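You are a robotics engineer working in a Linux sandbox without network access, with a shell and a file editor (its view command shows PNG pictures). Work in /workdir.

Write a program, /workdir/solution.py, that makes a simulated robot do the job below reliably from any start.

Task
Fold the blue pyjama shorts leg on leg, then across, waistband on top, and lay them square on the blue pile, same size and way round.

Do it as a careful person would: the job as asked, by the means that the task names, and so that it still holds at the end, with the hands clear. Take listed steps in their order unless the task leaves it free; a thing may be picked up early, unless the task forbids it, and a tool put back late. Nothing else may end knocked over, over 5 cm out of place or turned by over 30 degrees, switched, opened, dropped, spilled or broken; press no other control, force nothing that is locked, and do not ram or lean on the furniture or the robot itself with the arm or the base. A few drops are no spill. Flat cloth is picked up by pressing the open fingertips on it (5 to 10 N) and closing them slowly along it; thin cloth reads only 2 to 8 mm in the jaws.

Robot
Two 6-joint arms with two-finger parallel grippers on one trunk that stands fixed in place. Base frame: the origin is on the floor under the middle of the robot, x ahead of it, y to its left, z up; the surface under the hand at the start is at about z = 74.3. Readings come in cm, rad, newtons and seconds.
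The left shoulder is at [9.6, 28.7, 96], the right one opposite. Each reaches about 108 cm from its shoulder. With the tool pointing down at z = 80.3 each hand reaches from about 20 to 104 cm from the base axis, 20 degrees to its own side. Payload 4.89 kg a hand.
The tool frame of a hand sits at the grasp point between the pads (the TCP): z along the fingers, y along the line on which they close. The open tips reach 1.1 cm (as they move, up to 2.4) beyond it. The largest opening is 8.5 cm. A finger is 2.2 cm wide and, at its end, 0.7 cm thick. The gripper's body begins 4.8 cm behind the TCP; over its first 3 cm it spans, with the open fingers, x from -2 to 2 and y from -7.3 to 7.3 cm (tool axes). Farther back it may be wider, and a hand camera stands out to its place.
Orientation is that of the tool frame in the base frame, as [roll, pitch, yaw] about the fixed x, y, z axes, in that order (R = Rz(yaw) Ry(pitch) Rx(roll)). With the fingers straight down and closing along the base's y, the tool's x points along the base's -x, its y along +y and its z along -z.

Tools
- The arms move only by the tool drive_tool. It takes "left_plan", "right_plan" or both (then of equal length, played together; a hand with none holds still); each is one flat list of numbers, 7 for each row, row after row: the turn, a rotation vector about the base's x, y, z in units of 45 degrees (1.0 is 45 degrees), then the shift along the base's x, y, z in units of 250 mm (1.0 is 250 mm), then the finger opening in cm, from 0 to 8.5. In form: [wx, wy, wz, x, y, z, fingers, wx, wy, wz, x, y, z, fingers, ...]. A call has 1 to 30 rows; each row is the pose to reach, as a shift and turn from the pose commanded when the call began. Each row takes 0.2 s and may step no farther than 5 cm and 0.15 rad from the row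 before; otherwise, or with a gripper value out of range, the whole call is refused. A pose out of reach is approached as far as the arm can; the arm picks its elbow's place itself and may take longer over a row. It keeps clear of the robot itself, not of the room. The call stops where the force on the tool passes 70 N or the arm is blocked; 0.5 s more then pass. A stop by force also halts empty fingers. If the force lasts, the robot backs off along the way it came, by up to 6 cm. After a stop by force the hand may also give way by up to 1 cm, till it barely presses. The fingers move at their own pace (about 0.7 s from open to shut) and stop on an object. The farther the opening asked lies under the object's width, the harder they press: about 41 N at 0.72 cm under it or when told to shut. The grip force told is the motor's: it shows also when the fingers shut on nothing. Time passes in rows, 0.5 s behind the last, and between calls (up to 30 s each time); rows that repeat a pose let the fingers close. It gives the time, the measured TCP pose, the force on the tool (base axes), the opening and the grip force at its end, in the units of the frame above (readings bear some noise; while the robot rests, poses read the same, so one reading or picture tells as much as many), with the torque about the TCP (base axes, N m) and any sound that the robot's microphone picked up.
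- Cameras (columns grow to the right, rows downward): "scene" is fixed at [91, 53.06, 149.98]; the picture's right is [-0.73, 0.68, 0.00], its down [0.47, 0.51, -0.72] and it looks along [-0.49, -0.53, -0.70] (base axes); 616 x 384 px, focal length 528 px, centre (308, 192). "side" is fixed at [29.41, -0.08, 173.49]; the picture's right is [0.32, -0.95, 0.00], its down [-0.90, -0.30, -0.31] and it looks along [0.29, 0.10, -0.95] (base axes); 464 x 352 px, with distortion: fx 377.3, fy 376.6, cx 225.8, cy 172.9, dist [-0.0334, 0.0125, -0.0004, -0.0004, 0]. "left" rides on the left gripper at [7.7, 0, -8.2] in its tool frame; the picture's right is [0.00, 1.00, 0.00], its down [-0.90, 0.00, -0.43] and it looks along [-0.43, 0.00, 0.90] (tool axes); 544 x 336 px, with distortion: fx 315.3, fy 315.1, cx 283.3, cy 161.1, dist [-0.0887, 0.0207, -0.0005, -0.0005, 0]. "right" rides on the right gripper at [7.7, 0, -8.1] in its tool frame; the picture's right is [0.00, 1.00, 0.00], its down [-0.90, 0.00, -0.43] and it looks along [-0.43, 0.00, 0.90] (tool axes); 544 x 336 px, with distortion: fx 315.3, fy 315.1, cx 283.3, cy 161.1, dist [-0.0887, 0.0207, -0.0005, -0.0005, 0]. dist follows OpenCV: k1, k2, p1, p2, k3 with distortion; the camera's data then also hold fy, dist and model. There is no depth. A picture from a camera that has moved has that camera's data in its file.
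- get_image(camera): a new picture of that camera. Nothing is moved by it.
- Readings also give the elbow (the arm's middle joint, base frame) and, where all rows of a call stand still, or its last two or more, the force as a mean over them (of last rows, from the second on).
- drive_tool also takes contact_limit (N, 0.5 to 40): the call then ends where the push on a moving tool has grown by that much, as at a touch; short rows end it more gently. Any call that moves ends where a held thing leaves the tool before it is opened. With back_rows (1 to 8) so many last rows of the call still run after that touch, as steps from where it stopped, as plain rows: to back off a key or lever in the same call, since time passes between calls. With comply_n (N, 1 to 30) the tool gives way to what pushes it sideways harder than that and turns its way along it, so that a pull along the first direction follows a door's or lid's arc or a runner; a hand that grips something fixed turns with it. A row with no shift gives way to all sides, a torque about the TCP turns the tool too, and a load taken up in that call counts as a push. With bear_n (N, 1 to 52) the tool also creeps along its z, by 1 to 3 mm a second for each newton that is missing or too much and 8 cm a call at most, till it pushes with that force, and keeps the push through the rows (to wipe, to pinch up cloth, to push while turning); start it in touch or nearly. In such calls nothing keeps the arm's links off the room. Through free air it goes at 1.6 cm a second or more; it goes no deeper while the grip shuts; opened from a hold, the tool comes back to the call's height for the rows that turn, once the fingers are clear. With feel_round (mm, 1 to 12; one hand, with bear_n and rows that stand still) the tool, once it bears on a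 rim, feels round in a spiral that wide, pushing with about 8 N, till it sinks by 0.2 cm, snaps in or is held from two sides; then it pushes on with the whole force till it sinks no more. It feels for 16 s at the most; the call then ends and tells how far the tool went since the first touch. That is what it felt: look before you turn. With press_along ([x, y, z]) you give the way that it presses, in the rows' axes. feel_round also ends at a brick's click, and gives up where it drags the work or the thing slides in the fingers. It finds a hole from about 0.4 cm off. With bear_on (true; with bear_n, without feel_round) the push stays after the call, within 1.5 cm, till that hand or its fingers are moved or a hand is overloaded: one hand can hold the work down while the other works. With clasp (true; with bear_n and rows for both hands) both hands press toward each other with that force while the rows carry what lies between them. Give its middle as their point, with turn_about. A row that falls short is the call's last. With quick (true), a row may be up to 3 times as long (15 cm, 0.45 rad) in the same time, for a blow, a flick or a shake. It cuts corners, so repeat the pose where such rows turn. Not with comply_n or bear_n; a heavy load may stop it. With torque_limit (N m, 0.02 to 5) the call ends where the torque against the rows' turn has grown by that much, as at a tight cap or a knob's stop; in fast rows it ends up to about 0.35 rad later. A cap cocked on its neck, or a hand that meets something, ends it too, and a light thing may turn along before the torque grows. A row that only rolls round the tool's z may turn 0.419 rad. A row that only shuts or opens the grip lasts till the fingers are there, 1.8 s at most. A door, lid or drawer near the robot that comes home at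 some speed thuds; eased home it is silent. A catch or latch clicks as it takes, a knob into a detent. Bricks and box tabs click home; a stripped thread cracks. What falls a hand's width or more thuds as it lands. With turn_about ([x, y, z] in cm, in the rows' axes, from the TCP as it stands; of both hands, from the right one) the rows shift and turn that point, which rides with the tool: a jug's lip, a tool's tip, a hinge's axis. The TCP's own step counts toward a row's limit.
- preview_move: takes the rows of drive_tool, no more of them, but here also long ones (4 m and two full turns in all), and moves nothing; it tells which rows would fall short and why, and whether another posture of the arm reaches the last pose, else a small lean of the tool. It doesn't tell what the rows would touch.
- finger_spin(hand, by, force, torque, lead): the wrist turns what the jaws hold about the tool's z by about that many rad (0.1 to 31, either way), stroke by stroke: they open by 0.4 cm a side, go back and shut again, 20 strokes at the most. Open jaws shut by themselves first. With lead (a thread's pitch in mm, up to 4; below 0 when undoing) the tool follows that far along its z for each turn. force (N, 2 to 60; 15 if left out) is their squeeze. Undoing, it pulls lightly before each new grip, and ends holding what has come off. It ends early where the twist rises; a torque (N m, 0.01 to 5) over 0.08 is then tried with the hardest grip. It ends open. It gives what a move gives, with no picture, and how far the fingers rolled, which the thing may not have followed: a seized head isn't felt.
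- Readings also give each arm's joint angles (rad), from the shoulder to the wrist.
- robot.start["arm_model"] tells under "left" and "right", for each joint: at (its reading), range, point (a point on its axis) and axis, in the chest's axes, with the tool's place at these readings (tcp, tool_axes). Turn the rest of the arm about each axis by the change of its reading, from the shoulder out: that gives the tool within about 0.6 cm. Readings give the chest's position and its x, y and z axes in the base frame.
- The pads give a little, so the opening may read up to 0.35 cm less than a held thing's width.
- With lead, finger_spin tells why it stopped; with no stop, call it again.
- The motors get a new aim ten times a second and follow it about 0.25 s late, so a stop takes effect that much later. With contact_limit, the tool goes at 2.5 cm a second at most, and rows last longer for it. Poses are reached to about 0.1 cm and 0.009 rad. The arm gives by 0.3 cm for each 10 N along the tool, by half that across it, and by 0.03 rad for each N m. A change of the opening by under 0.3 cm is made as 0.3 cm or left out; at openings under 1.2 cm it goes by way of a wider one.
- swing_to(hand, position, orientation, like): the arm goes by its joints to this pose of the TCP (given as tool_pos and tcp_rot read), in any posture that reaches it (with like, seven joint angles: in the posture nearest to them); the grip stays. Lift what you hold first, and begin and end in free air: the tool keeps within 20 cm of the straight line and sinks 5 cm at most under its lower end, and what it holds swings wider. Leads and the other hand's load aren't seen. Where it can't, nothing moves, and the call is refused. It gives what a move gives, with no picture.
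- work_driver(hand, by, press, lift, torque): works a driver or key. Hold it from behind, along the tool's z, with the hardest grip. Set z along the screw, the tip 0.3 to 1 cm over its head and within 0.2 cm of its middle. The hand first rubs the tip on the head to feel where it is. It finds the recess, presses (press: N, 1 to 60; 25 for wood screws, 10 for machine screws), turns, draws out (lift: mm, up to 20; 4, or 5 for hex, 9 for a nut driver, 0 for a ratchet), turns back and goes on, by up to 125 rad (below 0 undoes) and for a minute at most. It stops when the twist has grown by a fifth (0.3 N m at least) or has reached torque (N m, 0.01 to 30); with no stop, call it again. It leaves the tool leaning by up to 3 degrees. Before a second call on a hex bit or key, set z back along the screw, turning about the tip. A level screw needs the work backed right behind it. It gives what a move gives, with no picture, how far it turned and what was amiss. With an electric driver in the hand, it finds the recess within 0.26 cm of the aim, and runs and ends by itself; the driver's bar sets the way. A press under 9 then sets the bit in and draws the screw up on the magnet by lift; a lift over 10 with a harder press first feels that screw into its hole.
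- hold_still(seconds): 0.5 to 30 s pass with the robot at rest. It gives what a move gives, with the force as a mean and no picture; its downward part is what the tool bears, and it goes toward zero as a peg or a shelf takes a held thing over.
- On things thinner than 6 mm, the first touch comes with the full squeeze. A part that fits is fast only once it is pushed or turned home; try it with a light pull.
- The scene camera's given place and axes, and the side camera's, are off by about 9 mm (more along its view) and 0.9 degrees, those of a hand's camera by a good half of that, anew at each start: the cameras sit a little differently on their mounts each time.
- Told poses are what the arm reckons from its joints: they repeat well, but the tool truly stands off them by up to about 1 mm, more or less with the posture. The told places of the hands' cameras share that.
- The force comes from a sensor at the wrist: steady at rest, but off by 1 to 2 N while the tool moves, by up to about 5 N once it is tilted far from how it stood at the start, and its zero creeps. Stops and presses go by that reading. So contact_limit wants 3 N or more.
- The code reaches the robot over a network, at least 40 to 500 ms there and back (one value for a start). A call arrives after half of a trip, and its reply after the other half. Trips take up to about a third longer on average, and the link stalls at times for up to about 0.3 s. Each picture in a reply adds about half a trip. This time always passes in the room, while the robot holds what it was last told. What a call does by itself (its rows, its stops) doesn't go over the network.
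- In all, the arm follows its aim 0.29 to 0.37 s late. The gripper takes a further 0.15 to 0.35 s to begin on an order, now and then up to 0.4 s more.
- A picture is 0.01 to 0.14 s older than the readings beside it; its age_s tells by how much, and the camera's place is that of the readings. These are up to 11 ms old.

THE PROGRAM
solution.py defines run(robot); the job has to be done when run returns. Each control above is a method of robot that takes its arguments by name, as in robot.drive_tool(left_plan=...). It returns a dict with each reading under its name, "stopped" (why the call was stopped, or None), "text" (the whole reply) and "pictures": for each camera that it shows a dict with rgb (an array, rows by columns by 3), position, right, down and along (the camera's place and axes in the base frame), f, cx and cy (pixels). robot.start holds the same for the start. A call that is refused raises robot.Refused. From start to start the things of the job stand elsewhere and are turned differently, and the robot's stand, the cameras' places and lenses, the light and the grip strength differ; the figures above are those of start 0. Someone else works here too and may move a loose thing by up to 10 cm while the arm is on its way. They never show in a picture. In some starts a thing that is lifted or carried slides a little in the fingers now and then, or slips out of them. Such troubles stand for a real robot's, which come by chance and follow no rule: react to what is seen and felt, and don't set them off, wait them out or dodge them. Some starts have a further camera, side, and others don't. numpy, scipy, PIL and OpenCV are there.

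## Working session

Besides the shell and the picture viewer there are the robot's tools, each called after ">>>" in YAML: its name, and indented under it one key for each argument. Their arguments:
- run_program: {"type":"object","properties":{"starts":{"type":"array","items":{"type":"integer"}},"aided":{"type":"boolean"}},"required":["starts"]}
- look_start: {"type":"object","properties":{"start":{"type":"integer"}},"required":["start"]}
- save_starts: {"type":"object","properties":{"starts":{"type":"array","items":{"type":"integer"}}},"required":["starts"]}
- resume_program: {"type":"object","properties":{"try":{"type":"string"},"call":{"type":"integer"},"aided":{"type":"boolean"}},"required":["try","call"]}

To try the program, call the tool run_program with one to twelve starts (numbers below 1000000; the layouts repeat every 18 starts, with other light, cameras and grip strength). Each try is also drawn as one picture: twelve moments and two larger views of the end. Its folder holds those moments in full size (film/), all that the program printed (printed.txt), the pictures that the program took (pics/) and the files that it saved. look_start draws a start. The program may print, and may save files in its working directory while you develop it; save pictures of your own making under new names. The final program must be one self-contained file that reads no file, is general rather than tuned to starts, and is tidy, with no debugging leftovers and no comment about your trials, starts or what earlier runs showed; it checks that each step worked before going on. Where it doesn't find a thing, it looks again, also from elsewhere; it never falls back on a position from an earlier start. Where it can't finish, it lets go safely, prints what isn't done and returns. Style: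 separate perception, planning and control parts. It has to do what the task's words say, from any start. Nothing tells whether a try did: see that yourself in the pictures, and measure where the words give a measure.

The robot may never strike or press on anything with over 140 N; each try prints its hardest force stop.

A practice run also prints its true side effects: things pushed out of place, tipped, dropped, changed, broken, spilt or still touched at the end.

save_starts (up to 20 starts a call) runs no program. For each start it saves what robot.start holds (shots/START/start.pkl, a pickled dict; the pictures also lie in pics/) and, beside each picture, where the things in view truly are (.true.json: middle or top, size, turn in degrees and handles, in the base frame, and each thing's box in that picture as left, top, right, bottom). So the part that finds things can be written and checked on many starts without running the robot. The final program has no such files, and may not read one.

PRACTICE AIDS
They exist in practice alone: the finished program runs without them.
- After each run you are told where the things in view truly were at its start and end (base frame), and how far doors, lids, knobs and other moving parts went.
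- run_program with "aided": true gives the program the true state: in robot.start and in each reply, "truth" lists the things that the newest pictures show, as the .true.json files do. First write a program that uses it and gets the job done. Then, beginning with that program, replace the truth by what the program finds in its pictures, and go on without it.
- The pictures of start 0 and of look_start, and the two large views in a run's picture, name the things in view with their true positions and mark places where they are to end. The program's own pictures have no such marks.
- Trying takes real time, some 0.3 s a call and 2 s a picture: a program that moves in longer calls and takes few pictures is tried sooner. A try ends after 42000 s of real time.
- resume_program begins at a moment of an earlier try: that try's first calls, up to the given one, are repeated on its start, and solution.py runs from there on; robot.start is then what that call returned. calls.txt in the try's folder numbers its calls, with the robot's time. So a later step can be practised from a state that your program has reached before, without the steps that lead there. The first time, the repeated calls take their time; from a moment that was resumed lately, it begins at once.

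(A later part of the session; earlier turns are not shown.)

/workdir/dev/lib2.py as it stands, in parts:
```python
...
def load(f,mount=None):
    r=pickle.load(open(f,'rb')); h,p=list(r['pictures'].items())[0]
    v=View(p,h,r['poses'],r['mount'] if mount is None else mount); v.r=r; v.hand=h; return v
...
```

```bash
cd /workdir/dev; cat lg.py last.py fin.py raw.py lib2.py; python lg.py 032 | cut -c1-1500
```

```text
# lg.py run [starts] : compact digest of each log
import sys,glob,re
for d in sorted(glob.glob(f'/workdir/runs/{sys.argv[1]}_*'),key=lambda d:int(d.split('start')[1].split('_')[0])):
    s=d.split('start')[1]
    if sys.argv[2:] and s not in sys.argv[2:]: continue
    out=[]; L=open(d+'/log.txt').read().split('\n'); t=0
    for l in L:
        if m:=re.match(r'\d+ t=(\d+)',l): t=m.group(1)
        if l.startswith('variant'): out.append('v'+l.split()[1])
        elif re.search(r'pinch n=1 ',l): out.append(l.split()[0]+':'+','.join(h+w+'/'+g for h,w,g in re.findall(r'\| (\w) .*? w([-\d.]+) g(\d+)',l)))
        elif l.startswith(('span','seam')): out.append('%s%.0f'%(l[:4],float(l.split()[1])))
        elif l.startswith('laid'): out.append('wd%.0f'%float(l.split()[2]))
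        elif l.startswith('#'): out.append(l)
        elif re.match(r'  File.*, in (?!run|go|choose)',l): out.append('<'+l.split()[-1])
        elif 'Setback:' in l or 'Error' in l: out.append(l.split(':',1)[-1][:40])
    print(s,f't={t}',*out)
# last.py run:starts[;run:starts] pattern cols cell (rx,ry) [index] : ortho of one picture
from lib2 import *
pat,cols,cell,R=sys.argv[2],int(sys.argv[3]),float(sys.argv[4]),np.array(eval(sys.argv[5])); idx=eval(sys.argv[6]) if sys.argv[6:] else [-1]; ims=[]
for part in sys.argv[1].split(';'):
  run,starts=part.split(':'); starts=starts.split(',')
  if starts==['all']: starts=sorted((d.split('start')[1] for d in glob.glob(f'/workdir/runs/{run}_*')),key=lambda x:int(x.split('_')[0]))
  for s in starts:
    F=[f for f in files(run,s,'*') if re.search(pat,os.path.basename(f)) and 'scene' not in f]
    for f in (F if idx=='all' else [F[i] for i in idx if -len(F)<=i<len(F)]):
        v=load(f); T=[t for t in v.r.get('truth') or [] if 'own_corners' in t]; j=job(run,s); z=j.table.z+.6
        try: c=j.cloth_beside_pile([v],v.eye[:2],70)[0].middle
        except IndexError: continue
        P=grid(c-R,c+R-1e-6,cell); im=v.sample(v.rgb,P,z); im=im/np.median(v.rgb[v.cloth>0],0)*(.35,.45,.7)
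        o=np.ascontiguousarray(np.clip(im*255,0,255).astype(np.uint8)[::-1,::-1,::-1])
        for t in T:
            for i,q in enumerate(t['own_corners']+[t['neck']]): cv2.circle(o,tuple(int(x) for x in ((c+R-q[:2])/cell)[::-1]),4,[(0,0,255),(255,0,255),(0,255,0),(255,255,0),(0,255,255)][i],2)
        cv2.line(o,(5,25),(5+int(10/cell),25),(0,0,0),2); ims.append(label(o,run+':'+s+' '+os.path.basename(f)[1:-4]))
sheet(ims,cols)
# fin.py run starts : halved (last left_halve) and end views in the pile's frame, with pile outline
from lib2 import *
run,starts=sys.argv[1],sys.argv[2].split(','); cols=int(sys.argv[3]) if sys.argv[3:] else 4
if starts==['all']: starts=sorted((d.split('start')[1] for d in glob.glob(f'/workdir/runs/{run}_*')),key=lambda x:int(x.split('_')[0]))
ims=[]; cell=0.1
for s in starts:
    F=files(run,s,'right_end')
    if not F: continue
    j=job(run,s); v=load(F[0]); L=grid((-35,-38),(7,7),cell); P=j.pile.world(L); z=j.table.z+4.6
    im=v.sample(v.rgb,P,z); im=im/np.median(v.rgb[v.cloth>0],0)*(.35,.45,.7); o=np.ascontiguousarray(np.clip(im*255,0,255).astype(np.uint8)[::-1,::-1,::-1])
    px=lambda q:np.int32(((7,7)-np.array(q))/cell)[...,::-1]
    cv2.polylines(o,[px(FOLDED)],True,(0,0,255),1)
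    for t in v.r.get('truth') or []:
        if 'own_corners' in t:
            for i,q in enumerate(t['own_corners']+[t['neck']]): cv2.circle(o,tuple(int(x) for x in px(j.pile.local(np.array(q[:2])))),4,[(0,0,255),(255,0,255),(0,255,0),(255,255,0),(0,255,255)][i],2)
            print(s,{k:np.round(x,1).tolist() for k,x in t.items() if k in('size','top_z')},round(t['top_z']-j.table.z,1), j.pile.local(np.array(t['corners'])[:,:2]).round(1).tolist())
    p=find_patches([v],z,j.pile.world((-13,-15)),(30,30))[0]; l=j.pile.local(p.edge); print(s,l.min(0),l.max(0),np.ptp(l,axis=0))
    ims.append(label(o,s))
sheet(ims,cols)
# raw.py run starts regex cols scale
from lib2 import *
import re
run,starts,pat,cols,sc=sys.argv[1],sys.argv[2].split(','),sys.argv[3],int(sys.argv[4]),float(sys.argv[5]); ims=[]
if starts==['all']: starts=sorted((d.split('start')[1] for d in glob.glob(f'/workdir/runs/{run}_*')),key=lambda x:int(x.split('_')[0]))
for s in starts:
    for f in files(run,s,'*'):
        if not re.search(pat,os.path.basename(f)): continue
        r=pickle.load(open(f,'rb')); h,p=list(r['pictures'].items())[0]; o=p['rgb'].astype(float)
        o=np.ascontiguousarray(np.clip(o*245/np.percentile(o,97).clip(150),0,255).astype(np.uint8)[:,:,::-1])
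        if h in HANDS:
            v=load(f)
            for t in r.get('truth') or []:
                if 'own_corners' in t:
                    for i,c in enumerate(t['own_corners']+[t['neck']]): cv2.circle(o,tuple(int(x) for x in v.project(np.array(c))),5,[(0,0,255),(255,0,255),(0,255,0),(255,255,0),(0,255,255)][i],2)
            o=o[::-1,::-1]
        ims.append(label(cv2.resize(o,(int(544*sc),int(336*sc)),interpolation=cv2.INTER_AREA),s+' '+os.path.basename(f)[1:-4]))
sheet(ims,cols)
import sys,glob,pickle,time,os; sys.path.insert(0,'/workdir/dev')
exec(''.join(open(f).read() for f in sorted(glob.glob('/workdir/dev/src/[1-5]*.py'))))
np.set_printoptions(precision=2,suppress=True,linewidth=200)
def load(f,mount=None):
    r=pickle.load(open(f,'rb')); h,p=list(r['pictures'].items())[0]
    v=View(p,h,r['poses'],r['mount'] if mount is None else mount); v.r=r; v.hand=h; return v
def files(run,s,pat): return sorted(glob.glob(f'/workdir/runs/{run}_start{s}/r*_{pat}.pkl'))
def top(v,places,z,mask=False):
    im=v.rgb*(0.5+0.5*v.clear[...,None]) if mask else v.rgb
    return np.ascontiguousarray(np.clip(v.sample(im,places,z)*255,0,255).astype(np.uint8)[::-1,::-1,::-1])
def sheet(ims,cols,f='/workdir/dev/m.jpg'):
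    ims=list(ims)
    while len(ims)%cols: ims.append(ims[0]*0)
    cv2.imwrite(f,np.vstack([np.hstack(ims[i:i+cols]) for i in range(0,len(ims),cols)]),[1,92])
def label(im,t): cv2.putText(im,str(t),(4,14),0,0.5,(0,0,220),1); return im
import re,builtins
def job(run,s):
    l=[l for l in open(f'/workdir/runs/{run}_start{s}/log.txt') if re.match(r'\d\d\.\d+ Frame',l)]
    n=[float(x) for x in re.findall(r'-?\d+\.?\d*',l[0].replace('float64',''))]; j=Job.__new__(Job)
    j.table=Table(n[0],Frame(np.array(n[1:3]),n[3]),n[4],np.zeros((0,2))); j.pile=Frame(np.array(n[8:10]),n[10]); return j
0 t=714 v0001 45:l0.64/8 57:r0.28/41 span41 73:l0.64/6 span64 # open 1374 [-8.  1.] [[-31.0, 15.0], [-33.0, -16.0]] 92:l0.64/7,r0.6/4 # tips [-1.9  1.5] [-0.9 -1.3] # joined 2067 (array([43.,  0.]), 0) # halving left -15 60 109:l0.71/33,r0.39/40 span37 # pile 0.5 # halved 1222 45.3 # -1.4 18.0 31.7 # !! leg does not lie neatly on leg | 141:l0.23/9 151:r0.32/41 span28 # !! the arms have no room for the next move | 181:l0.23/41 192:r0.48/40 span51 208:l0.6/4 span57 226:r0.76/36 span33 243:l0.64/7 span35 260:r0.71/5 span42 # !! the shorts would not spread | 284:l0.53/7 296:r0.55/4 span50 312:l0.28/10 span41 328:r0.44/41 span61 # open 999 None None # !! the shorts do not lie open | 352:l0.39/15,r0.6/6 span64 # open 1122 None None # !! the shorts do not lie open | <do <new <lay_open  the shorts do not lie open
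1 t=337 v1010 45:l0.41/91 57:r0.27/90 span41 73:l0.24/15 span64 # open 1500 [-5.  2.] [[-36.0, 15.0], [-35.0, -18.0]] 94:l0.41/16,r0.32/90 # tips [-1.9  2.2] [-2. -3.] # joined 2042 (array([44.,  0.]), 0) # halving left 7 60 111:l0.65/12,r0.57/9 span39 # pile 0.5 # halved 1172 46.4 # -0.5 18.8 28.4 133:l0.73/55,r0.68/22 # ahead [ 3.9 -4.1] # beyond [-0.2 -0.1  0.7  0.4] # top 7.9 4.2 # pat 6.8 4.1
3 t=837 v0100 48:l0.35/74 60:r0.29/9 # !! FORCED | 80:l0.61/39 93:r0.41/8 span41 110:l0.55/9 span42 # !! the arms have no room for the next move | 141:l0.72/27 153:r0.41/19 span45 170:l0.32/10 span61 # open 1340 [-8.  0.] [[-34.0, 15.0], [-30.0, -19.0]] 191:l0.52/51,r0.41/28 # tips [-2.6  2.7] [-2.  -2.7] # joined 1342 (array([36., -6.]), -30) # halving left 0 0 204:l0.64/9,r0.61/43 span36 # pile 0.4 # halved 1067 43.5 # !! leg does not lie neatly on leg | 233:l0.72/53 245:r0.29/74 span33 262:l0.41/75 span44 280:r0.41/74 span46 # !! the arms have no room for the next move | 305:l0.43/15 317:r0.32/20 span36 334:l0.41/74 span43 352:r0.49/7 span45 370:l0.52/9 span47 387:r0.32/11 span38 # !! the shorts would not spread | <do <new <hold_wide  the shorts would not spread
5 t=891 v1111 46:l0.75/8 59:r0.33/54 span42 76:l0.2/54 span64 # open 1477 [-6.  3.] [[-35.0, 15.0], [-34.0, -16.0]] 95:l0.33/53,r0.36/54 # tips [-1.7  2.2] [-1.9 -2.2] # joined 1910 (array([43., -0.]), 0) # halving left 7 40 109:l0.56/35,r0.36/16 span39 # pile 0.5 # halved 1210 46.0 # -0.5 19.4 28.9 # !! FORCED | 138:l0.33/53 149:r0.75/22 span30 165:l0.68/14 span45 183:r0.72/41 span47 # !! the arms have no room for the next move | 208:l0.4/53 218:r0.36/54 span27 234:l0.64/33 span44 249:r0.72/39 span49 266:l0.29/54 span50 284:r0.52/54 span39 # !! the shorts would not spread | 304:l0.85/10 317:r0.48/54 span53 333:l0.48/53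 span36 352:r0.4/53 span54 367:l0.6/27 span39 # !! the arms have no room for the next move | 394:l0.4/13 406:r0.36/53 span56 423:l0.44/53 span40 # !! the arms have no room for the next move | <do <new <hold_wide <take <plan <plan_grasps  the arms have no room for the next move
6 t=578 v0010 45:l0.17/84 57:r0.29/83 span43 74:l0.32/83 span59 # open 1354 [-8.  1.] [[-32.0, 16.0], [-31.0, -18.0]] 94:l0.49/8,r0.61/10 # tips [-1.8  2.5] [-2.3 -1.6] # joined 1452 (array([35., -7.]), -30) # halving left -12 20 107:l0.43/83,r0.35/83 span35 # pile 0.5 # halved 1191 41.9 # !! leg does not lie neatly on leg | 136:l0.17/83 148:r0.43/83 span49 165:l0.35/29 span60 # open 1179 [-11.  -2.] None # !! the shorts do not lie open | 194:l0.41/13,r0.67/37 span58 # open 879 None None # !! the shorts do not lie open | 215:l0.35/10 225:r0.41/83 span38 242:l0.41/13 span61 # open 907 [-23. -14.] None # !! the shorts do not lie open | 267:l0.41/83,r0.35/83 span30 284:l0.29/83 span61 # open 850 None None # !! the shorts do not lie open | <do <new <lay_open  the shorts do not lie open
8 t=333 v1000 46:l0.84/6 58:r0.48/2 span41 75:l0.52/12 span65 # open 1457 [-7.  1.] [[-32.0, 15.0], [-35.0, -16.0]] 96:l0.72/7,r0.6/2 # tips [-2.1  1.8] [-2.5 -2. ] # joined 2042 (array([43.,  1.]), 0) # halving left -2 0 111:l0.56/14,r0.64/12 span39 # pile 0.5 # halved 1173 46.5 # -0.9 18.7 28.6 133:l1.0/21,r0.76/19 # ahead [ 3.9 -3. ] # beyond [-0.  -0.   0.6 -0.6] # top 7.1 4.1 # pat 6.2 4.0
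9 t=695 v0111 46:l0.7/6 58:r0.38/5 span43 75:l0.35/31 span63 # open 1424 [-8.  1.] [[-33.0, 14.0], [-33.0, -17.0]] 94:l0.35/11,r0.35/31 # tips [-2.1  2.2] [-2.4 -2. ] # joined 1980 (array([43., -0.]), -2) # halving left -1 0 107:l0.64/15,r0.48/32 span38 # pile 0.4 # halved 1138 44.8 # -0.0 18.7 28.4 128:l0.96/29,r0.77/24 # ahead [ 3.9 -3.6] # beyond [ 0.1  0.7  0.7 -0.1] # !! FORCED | 156:r0.64/14 # pile 1.1 176:l0.64/24 186:r0.77/6 span28 # !! the arms have no room for the next move | 212:l0.67/25 225:r0.7/17 span39 242:l0.35/7 span44 258:r0.32/32 span55 275:l0.64/7 span40 292:r0.64/8 span53 # !! the shorts would not spread | 310:l0.61/5 322:r0.35/31 span49 339:l0.8/29 span59 # open 1332 [-7. -1.] [[-35.0, 14.0], [-29.0, -19.0]] <do <new
10 t=738 v1100 44:l0.7/5 56:r0.52/3 span41 73:l0.22/31 span63 # open 1456 [-7.  1.] [[-35.0, 15.0], [-35.0, -16.0]] 93:l0.55/3,r0.63/5 # tips [-2.5  1.4] [-1.8 -1.7] # joined 1973 (array([43., -0.]), -2) # halving left -11 40 111:l0.78/24,r0.7/5 # !! FORCED | 138:l0.52/6 149:r0.85/25 # !! there is no cloth in the left hand | 169:l0.96/30 181:r0.67/4 span44 198:l0.48/8 span42 216:r0.55/21 span45 233:l0.44/31 span38 251:r0.37/31 span58 # open 909 None None # !! the shorts do not lie open | 277:l0.37/9,r0.7/8 span62 # open 1188 None None # !! the shorts do not lie open | 302:l0.37/32,r0.59/22 span58 # open 989 [-17.  -2.] None # !! the shorts do not lie open | <do <new <lay_open  the shorts do not lie open
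11 t=807 v0000 47:l0.14/66 59:r0.36/9 span45 76:l0.32/65 span64 # open 1435 [-6.  2.] [[-31.0, 19.0], [-32.0, -19.0]] 95:l0.65/29,r0.36/23 # tips [-2.8  2.3] [-2.  -1.9] # joined 1437 (array([33.,  7.]), 30) # halving left 8 20 112:l0.47/39,r0.61/44 span36 # pile 0.4 # halved 1167 44.0 # 0.8 19.3 30.2 133:l0.79/46,r0.43/14 # ahead [ 3.9 -4.4] # beyond [1.3 3.3 1.6 1.1] # !! the shorts do not lie square on the pile | 162:r0.43/65 # pile 2.1 186:l0.61/9 199:r0.65/37 span31 216:l0.43/42 span49 234:r0.43/41 span49 252:l0.32/60 span40 270:r0.32/65 span53 # !! the shorts would not spread | 297:l0.47/65 310:r0.4/19 span40 327:l0.36/65 span50 344:r0.4/23 span49 361:l0.4/66 span60 # open 1241 None None # !! the shorts do not lie open | 387:l0.4/65,r0.43/12 span61 # open 1056 None None # !! the shorts do not lie open | 413:l0.43/65,r0.43/66 span59 # open 972 [-17.  -9.] None # !! the shorts do not lie open | <do <new <lay_open  the shorts do not lie open
12 t=302 v1011 47:l0.0/69 55:l0.23/11 68:r0.32/12 span42 87:l0.23/76 span65 # open 1389 [-8.  2.] [[-32.0, 16.0], [-32.0, -17.0]] 107:l0.32/85,r0.39/25 # tips [-2.4  1.7] [-3.1 -2.6] # joined 2020 (array([43.,  0.]), 0) # halving left 11 20 121:l0.48/85,r0.32/85 span38 # pile 0.5 # halved 1185 45.0 # -0.2 19.0 29.0 142:l0.69/42,r0.39/85 # ahead [ 3.9 -3.1] # beyond [ 0.5  0.5  1.3 -0.6] # top 6.6 4.1
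16 t=303 v0100 46:l0.72/19 59:r0.32/13 span42 76:l0.32/73 span65 # open 1431 [-7.  2.] [[-32.0, 15.0], [-34.0, -17.0]] 95:l0.32/73,r0.36/73 # tips [-2.   1.7] [-2.3 -3.5] # joined 1626 (array([38.,  0.]), -8) # halving left 4 60 108:l0.76/8,r0.28/73 span38 # pile 0.5 # halved 1166 47.4 # -0.0 18.0 28.1 129:l0.72/55,r0.6/59 # ahead [ 3.9 -4. ] # beyond [ 0.5 -0.4  0.6 -0.6] # top 7.1 4.1
17 t=270 v1110 46:l0.6/12 58:r0.24/22 span43 75:l0.28/75 span63 # open 1516 [-6.  2.] [[-35.0, 15.0], [-35.0, -17.0]] 94:l0.36/75,r0.36/75 # tips [-2.   1.9] [-2.5 -1.9] # joined 1982 (array([43., -1.]), -3) # halving left 10 40 107:l0.76/35,r0.4/18 span39 # pile 0.4 # halved 1159 44.8 # 0.1 18.7 28.5 129:l0.6/45,r0.64/37 # ahead [-4.1 -0.4] # beyond [-0.7 -0.4  0.9 -0.5] # top 7.2 4.2
```

```bash
cd /workdir/dev; python fin.py 032 all 4
```

```text
1 {'top_z': 82.5} 7.9 [[-7.1, -29.8], [-0.4, -1.1], [-26.1, -1.6], [-26.7, -28.4]]
1 [-28.25 -30.6 ] [-0.21  0.05] [28.04 30.65]
8 {'top_z': 81.4} 7.1 [[-27.1, -27.3], [-6.0, -27.3], [-0.0, -0.7], [-25.9, -0.0]]
8 [-28.18 -29.57] [0.63 0.05] [28.81 29.63]
9 {'top_z': 80.4} 7.2 [[-26.2, -28.2], [-6.8, -29.5], [-1.3, 0.7], [-25.8, -0.9]]
9 [-28.17 -30.02] [0.23 0.78] [28.41 30.8 ]
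11 {'top_z': 81.8} 8.0 [[-26.2, -29.3], [1.3, -16.4], [-2.9, 1.9], [-26.5, -2.5]]
11 [-29.12 -31.2 ] [1.   3.28] [30.12 34.49]
12 {'top_z': 80.4} 6.6 [[-25.9, -27.4], [-8.5, -30.0], [-0.4, -0.4], [-26.2, -0.3]]
12 [-28.8  -29.51] [0.41 0.5 ] [29.21 30.01]
16 {'top_z': 80.8} 7.1 [[-6.2, -29.3], [-1.0, -1.2], [-27.4, -1.4], [-27.0, -28.3]]
16 [-28.13 -29.76] [ 0.43 -0.24] [28.56 29.52]
17 {'top_z': 81.5} 7.2 [[-8.9, -29.6], [-1.0, -1.8], [-27.0, -0.7], [-27.8, -28.4]]
17 [-28.41 -29.72] [-0.95 -0.23] [27.47 29.49]
```

View /workdir/dev/m.jpg

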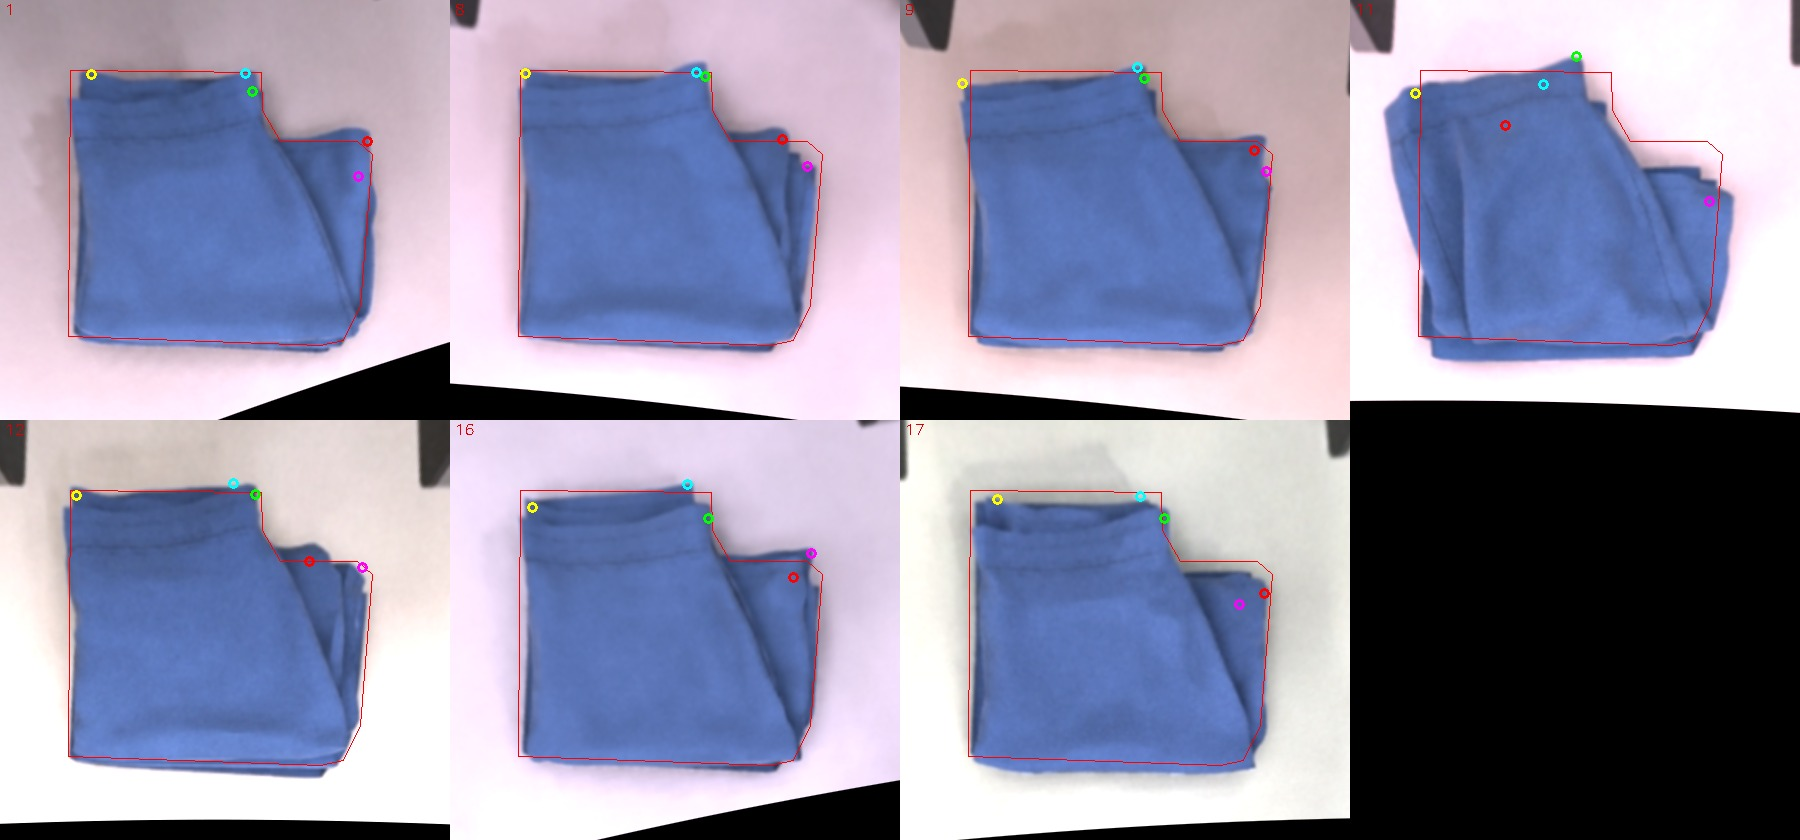

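```bash
cd /workdir/dev; python last.py '032:all' left_open 4 0.2 '(33,45)' '[0]'; cp m.jpg m1.jpg; ls ../runs/032_start0 | grep -E "join|halve"; python last.py '032:all' left_join 4 0.2 '(33,45)' '[1]'
```

```text
r085_left_join.pkl
r086_right_join.pkl
r097_left_join.pkl
r099_left_join.pkl
r101_left_join.pkl
r103_right_halve.pkl
r110_left_halve.pkl
r111_right_halve.pkl
r122_right_halve.pkl
r124_left_halve.pkl
```

View /workdir/dev/m1.jpg

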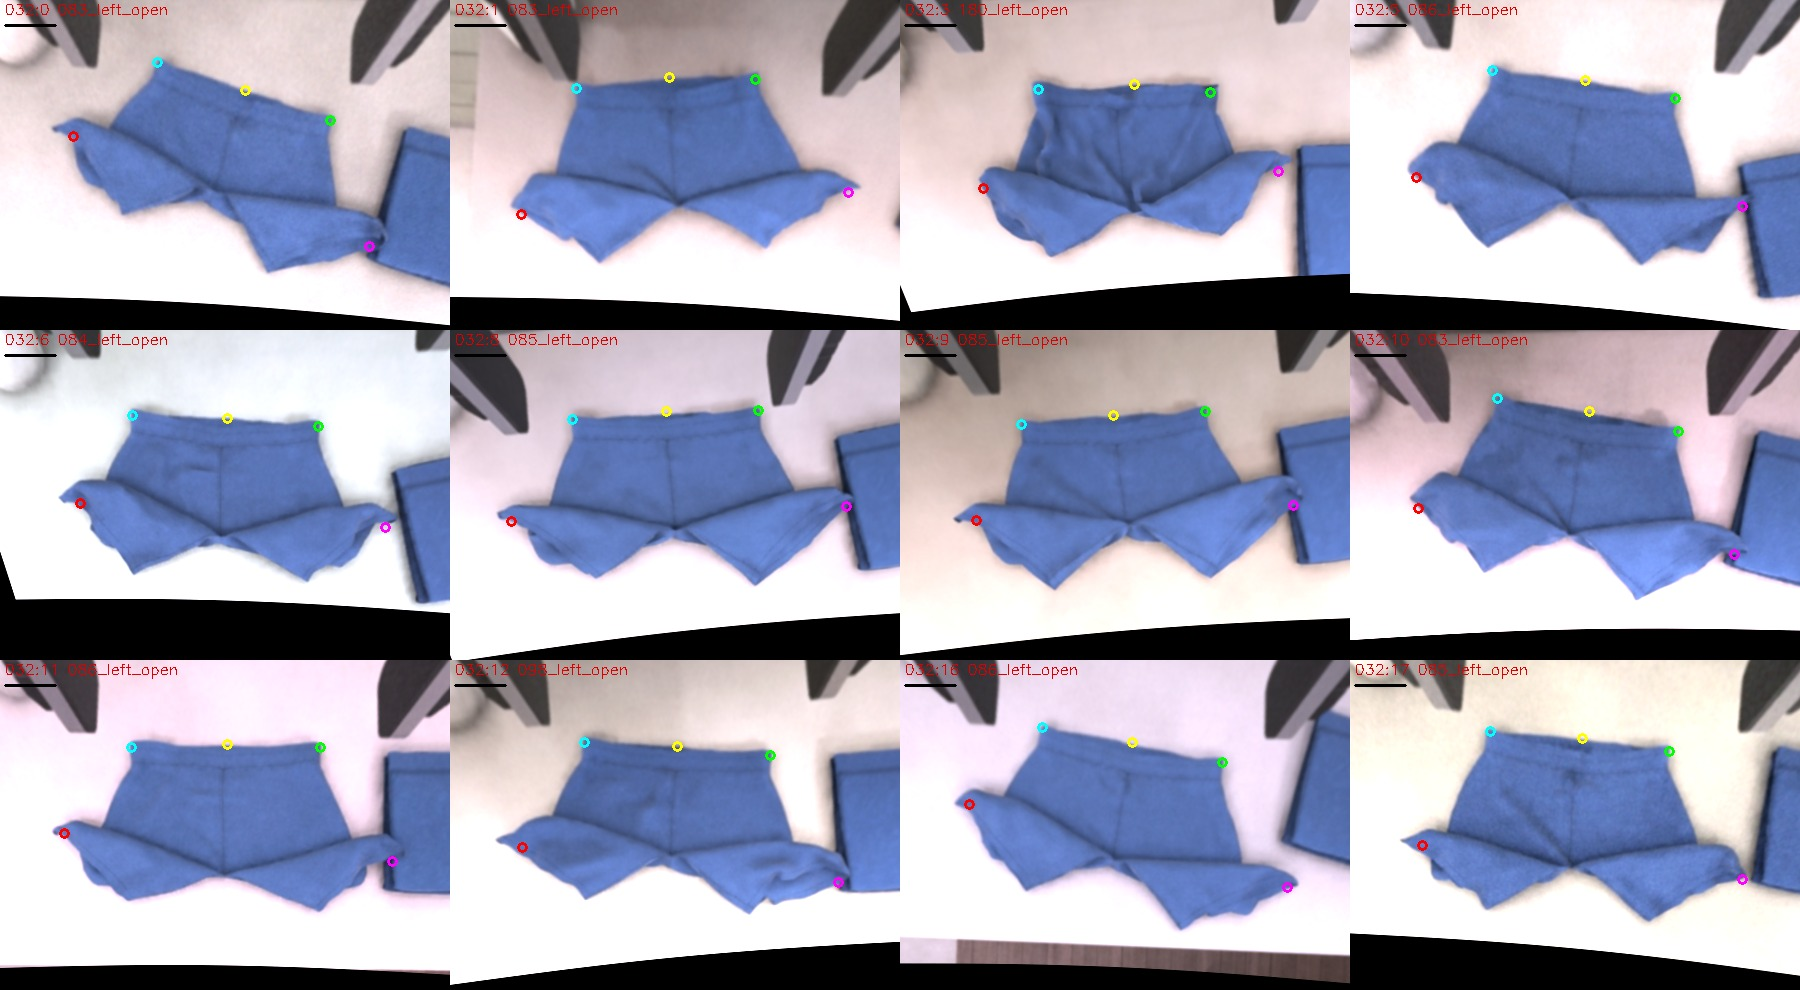

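View /workdir/dev/m.jpg

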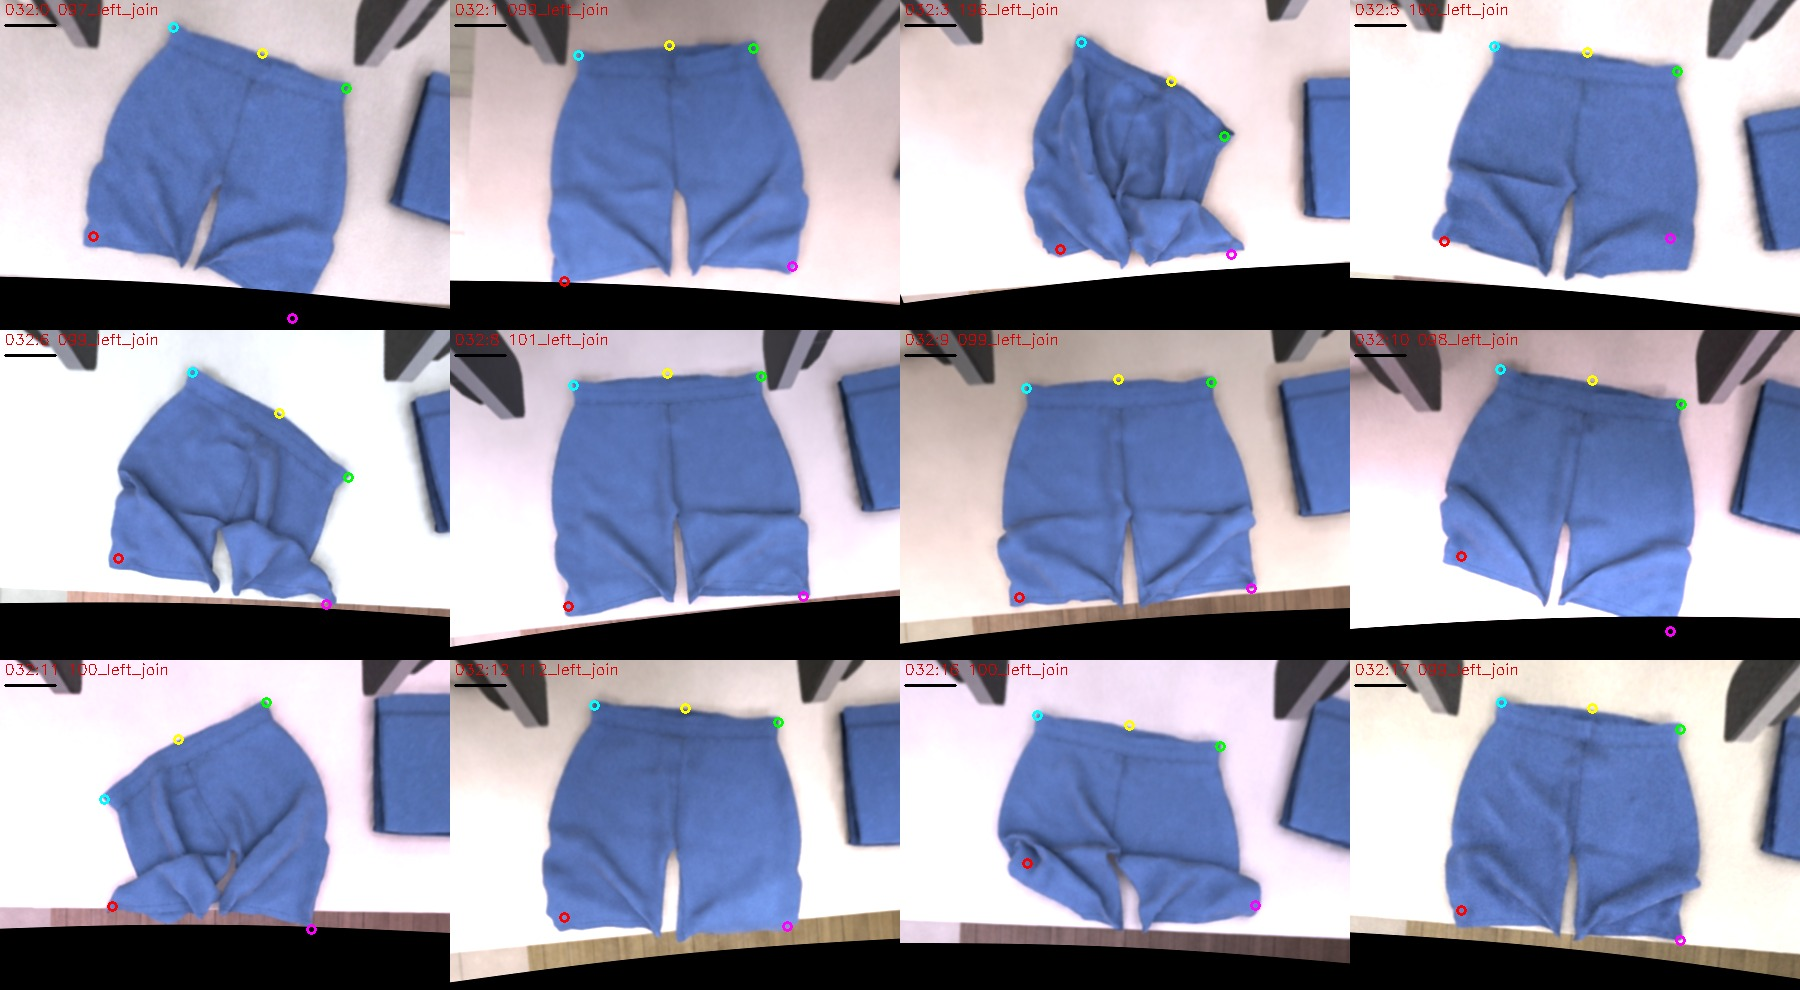

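```bash
cd /workdir/dev; python last.py '032:all' left_halve 6 0.14 '(30,21)' '[1]'; cp m.jpg m1.jpg;  python last.py '032:0,6,10,11' left_open 5 0.25 '(33,45)' "'all'"
```

```text
(no output)
```

View /workdir/dev/m1.jpg

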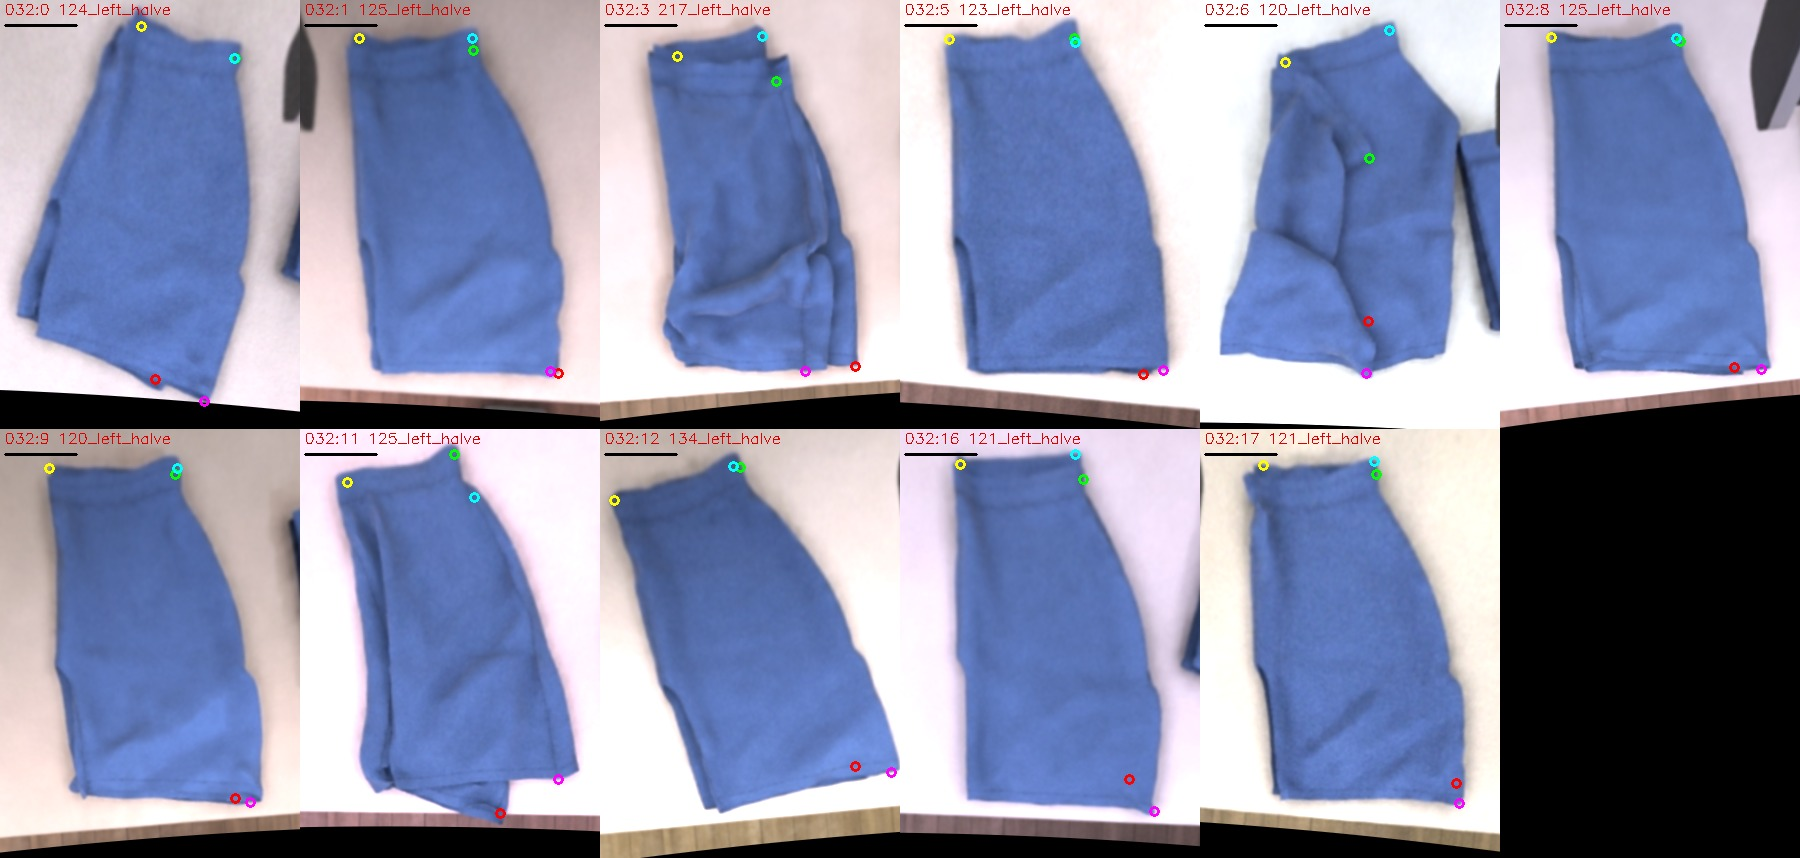

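View /workdir/dev/m.jpg

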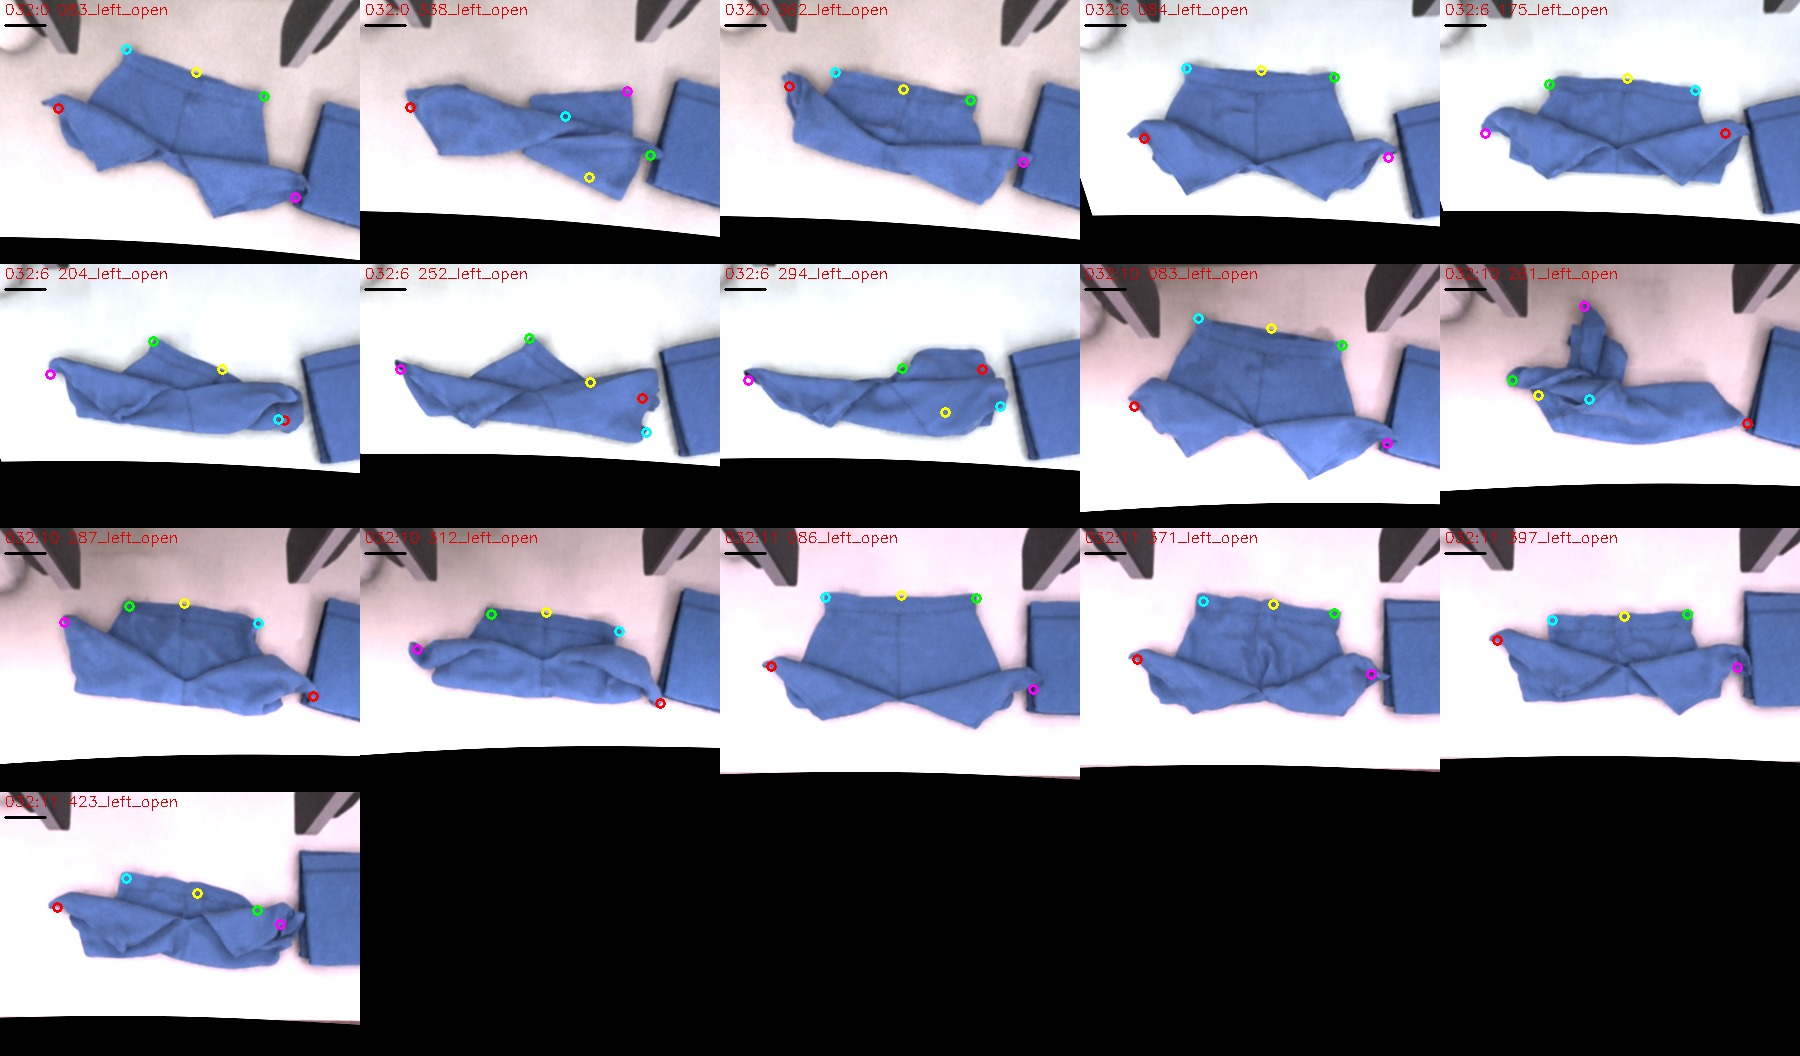

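```bash
cd /workdir/dev; python raw.py 032 1,8,12,16,17 '_side|_pat' 4 0.85; cp m.jpg m1.jpg; python raw.py 032 0,1,17,12 '_halve' 5 0.66; cat ../runs/032_start1/printed.txt | tail -5; python - <<'E'
import pickle,glob
r=pickle.load(open(sorted(glob.glob('/workdir/runs/032_start1/r*_end.pkl'))[0],'rb'))
for t in r['truth']: print(t)
E
```

```text
{'name': 'blue pyjama shorts', 'centre': [58.3, -29.2, 78.8], 'corners': [[60.0, -46.8, 80.2], [77.0, -22.8, 79.2], [53.0, -13.6, 79.3], [42.4, -38.2, 80.1]], 'top_z': 82.5, 'own_corners': [[60.0, -46.8, 80.2], [57.1, -44.6, 77.8], [69.0, -38.0, 82.2], [70.9, -38.0, 78.7]], 'lies_open': 0.3, 'neck': [76.6, -23.7, 79.4]}
{'name': 'folded pyjama shorts', 'centre': [58.9, -31.0, 76.9], 'size': [31.7, 27.8, 1.6], 'yaw': -112.0, 'tilt': 0, 'foot_top_z': [76.1, 77.7]}
{'name': 'folded pyjama shorts', 'centre': [58.8, -29.5, 75.2], 'size': [31.7, 27.8, 1.6], 'yaw': -115.0, 'tilt': 0, 'foot_top_z': [74.2, 76.3]}
```

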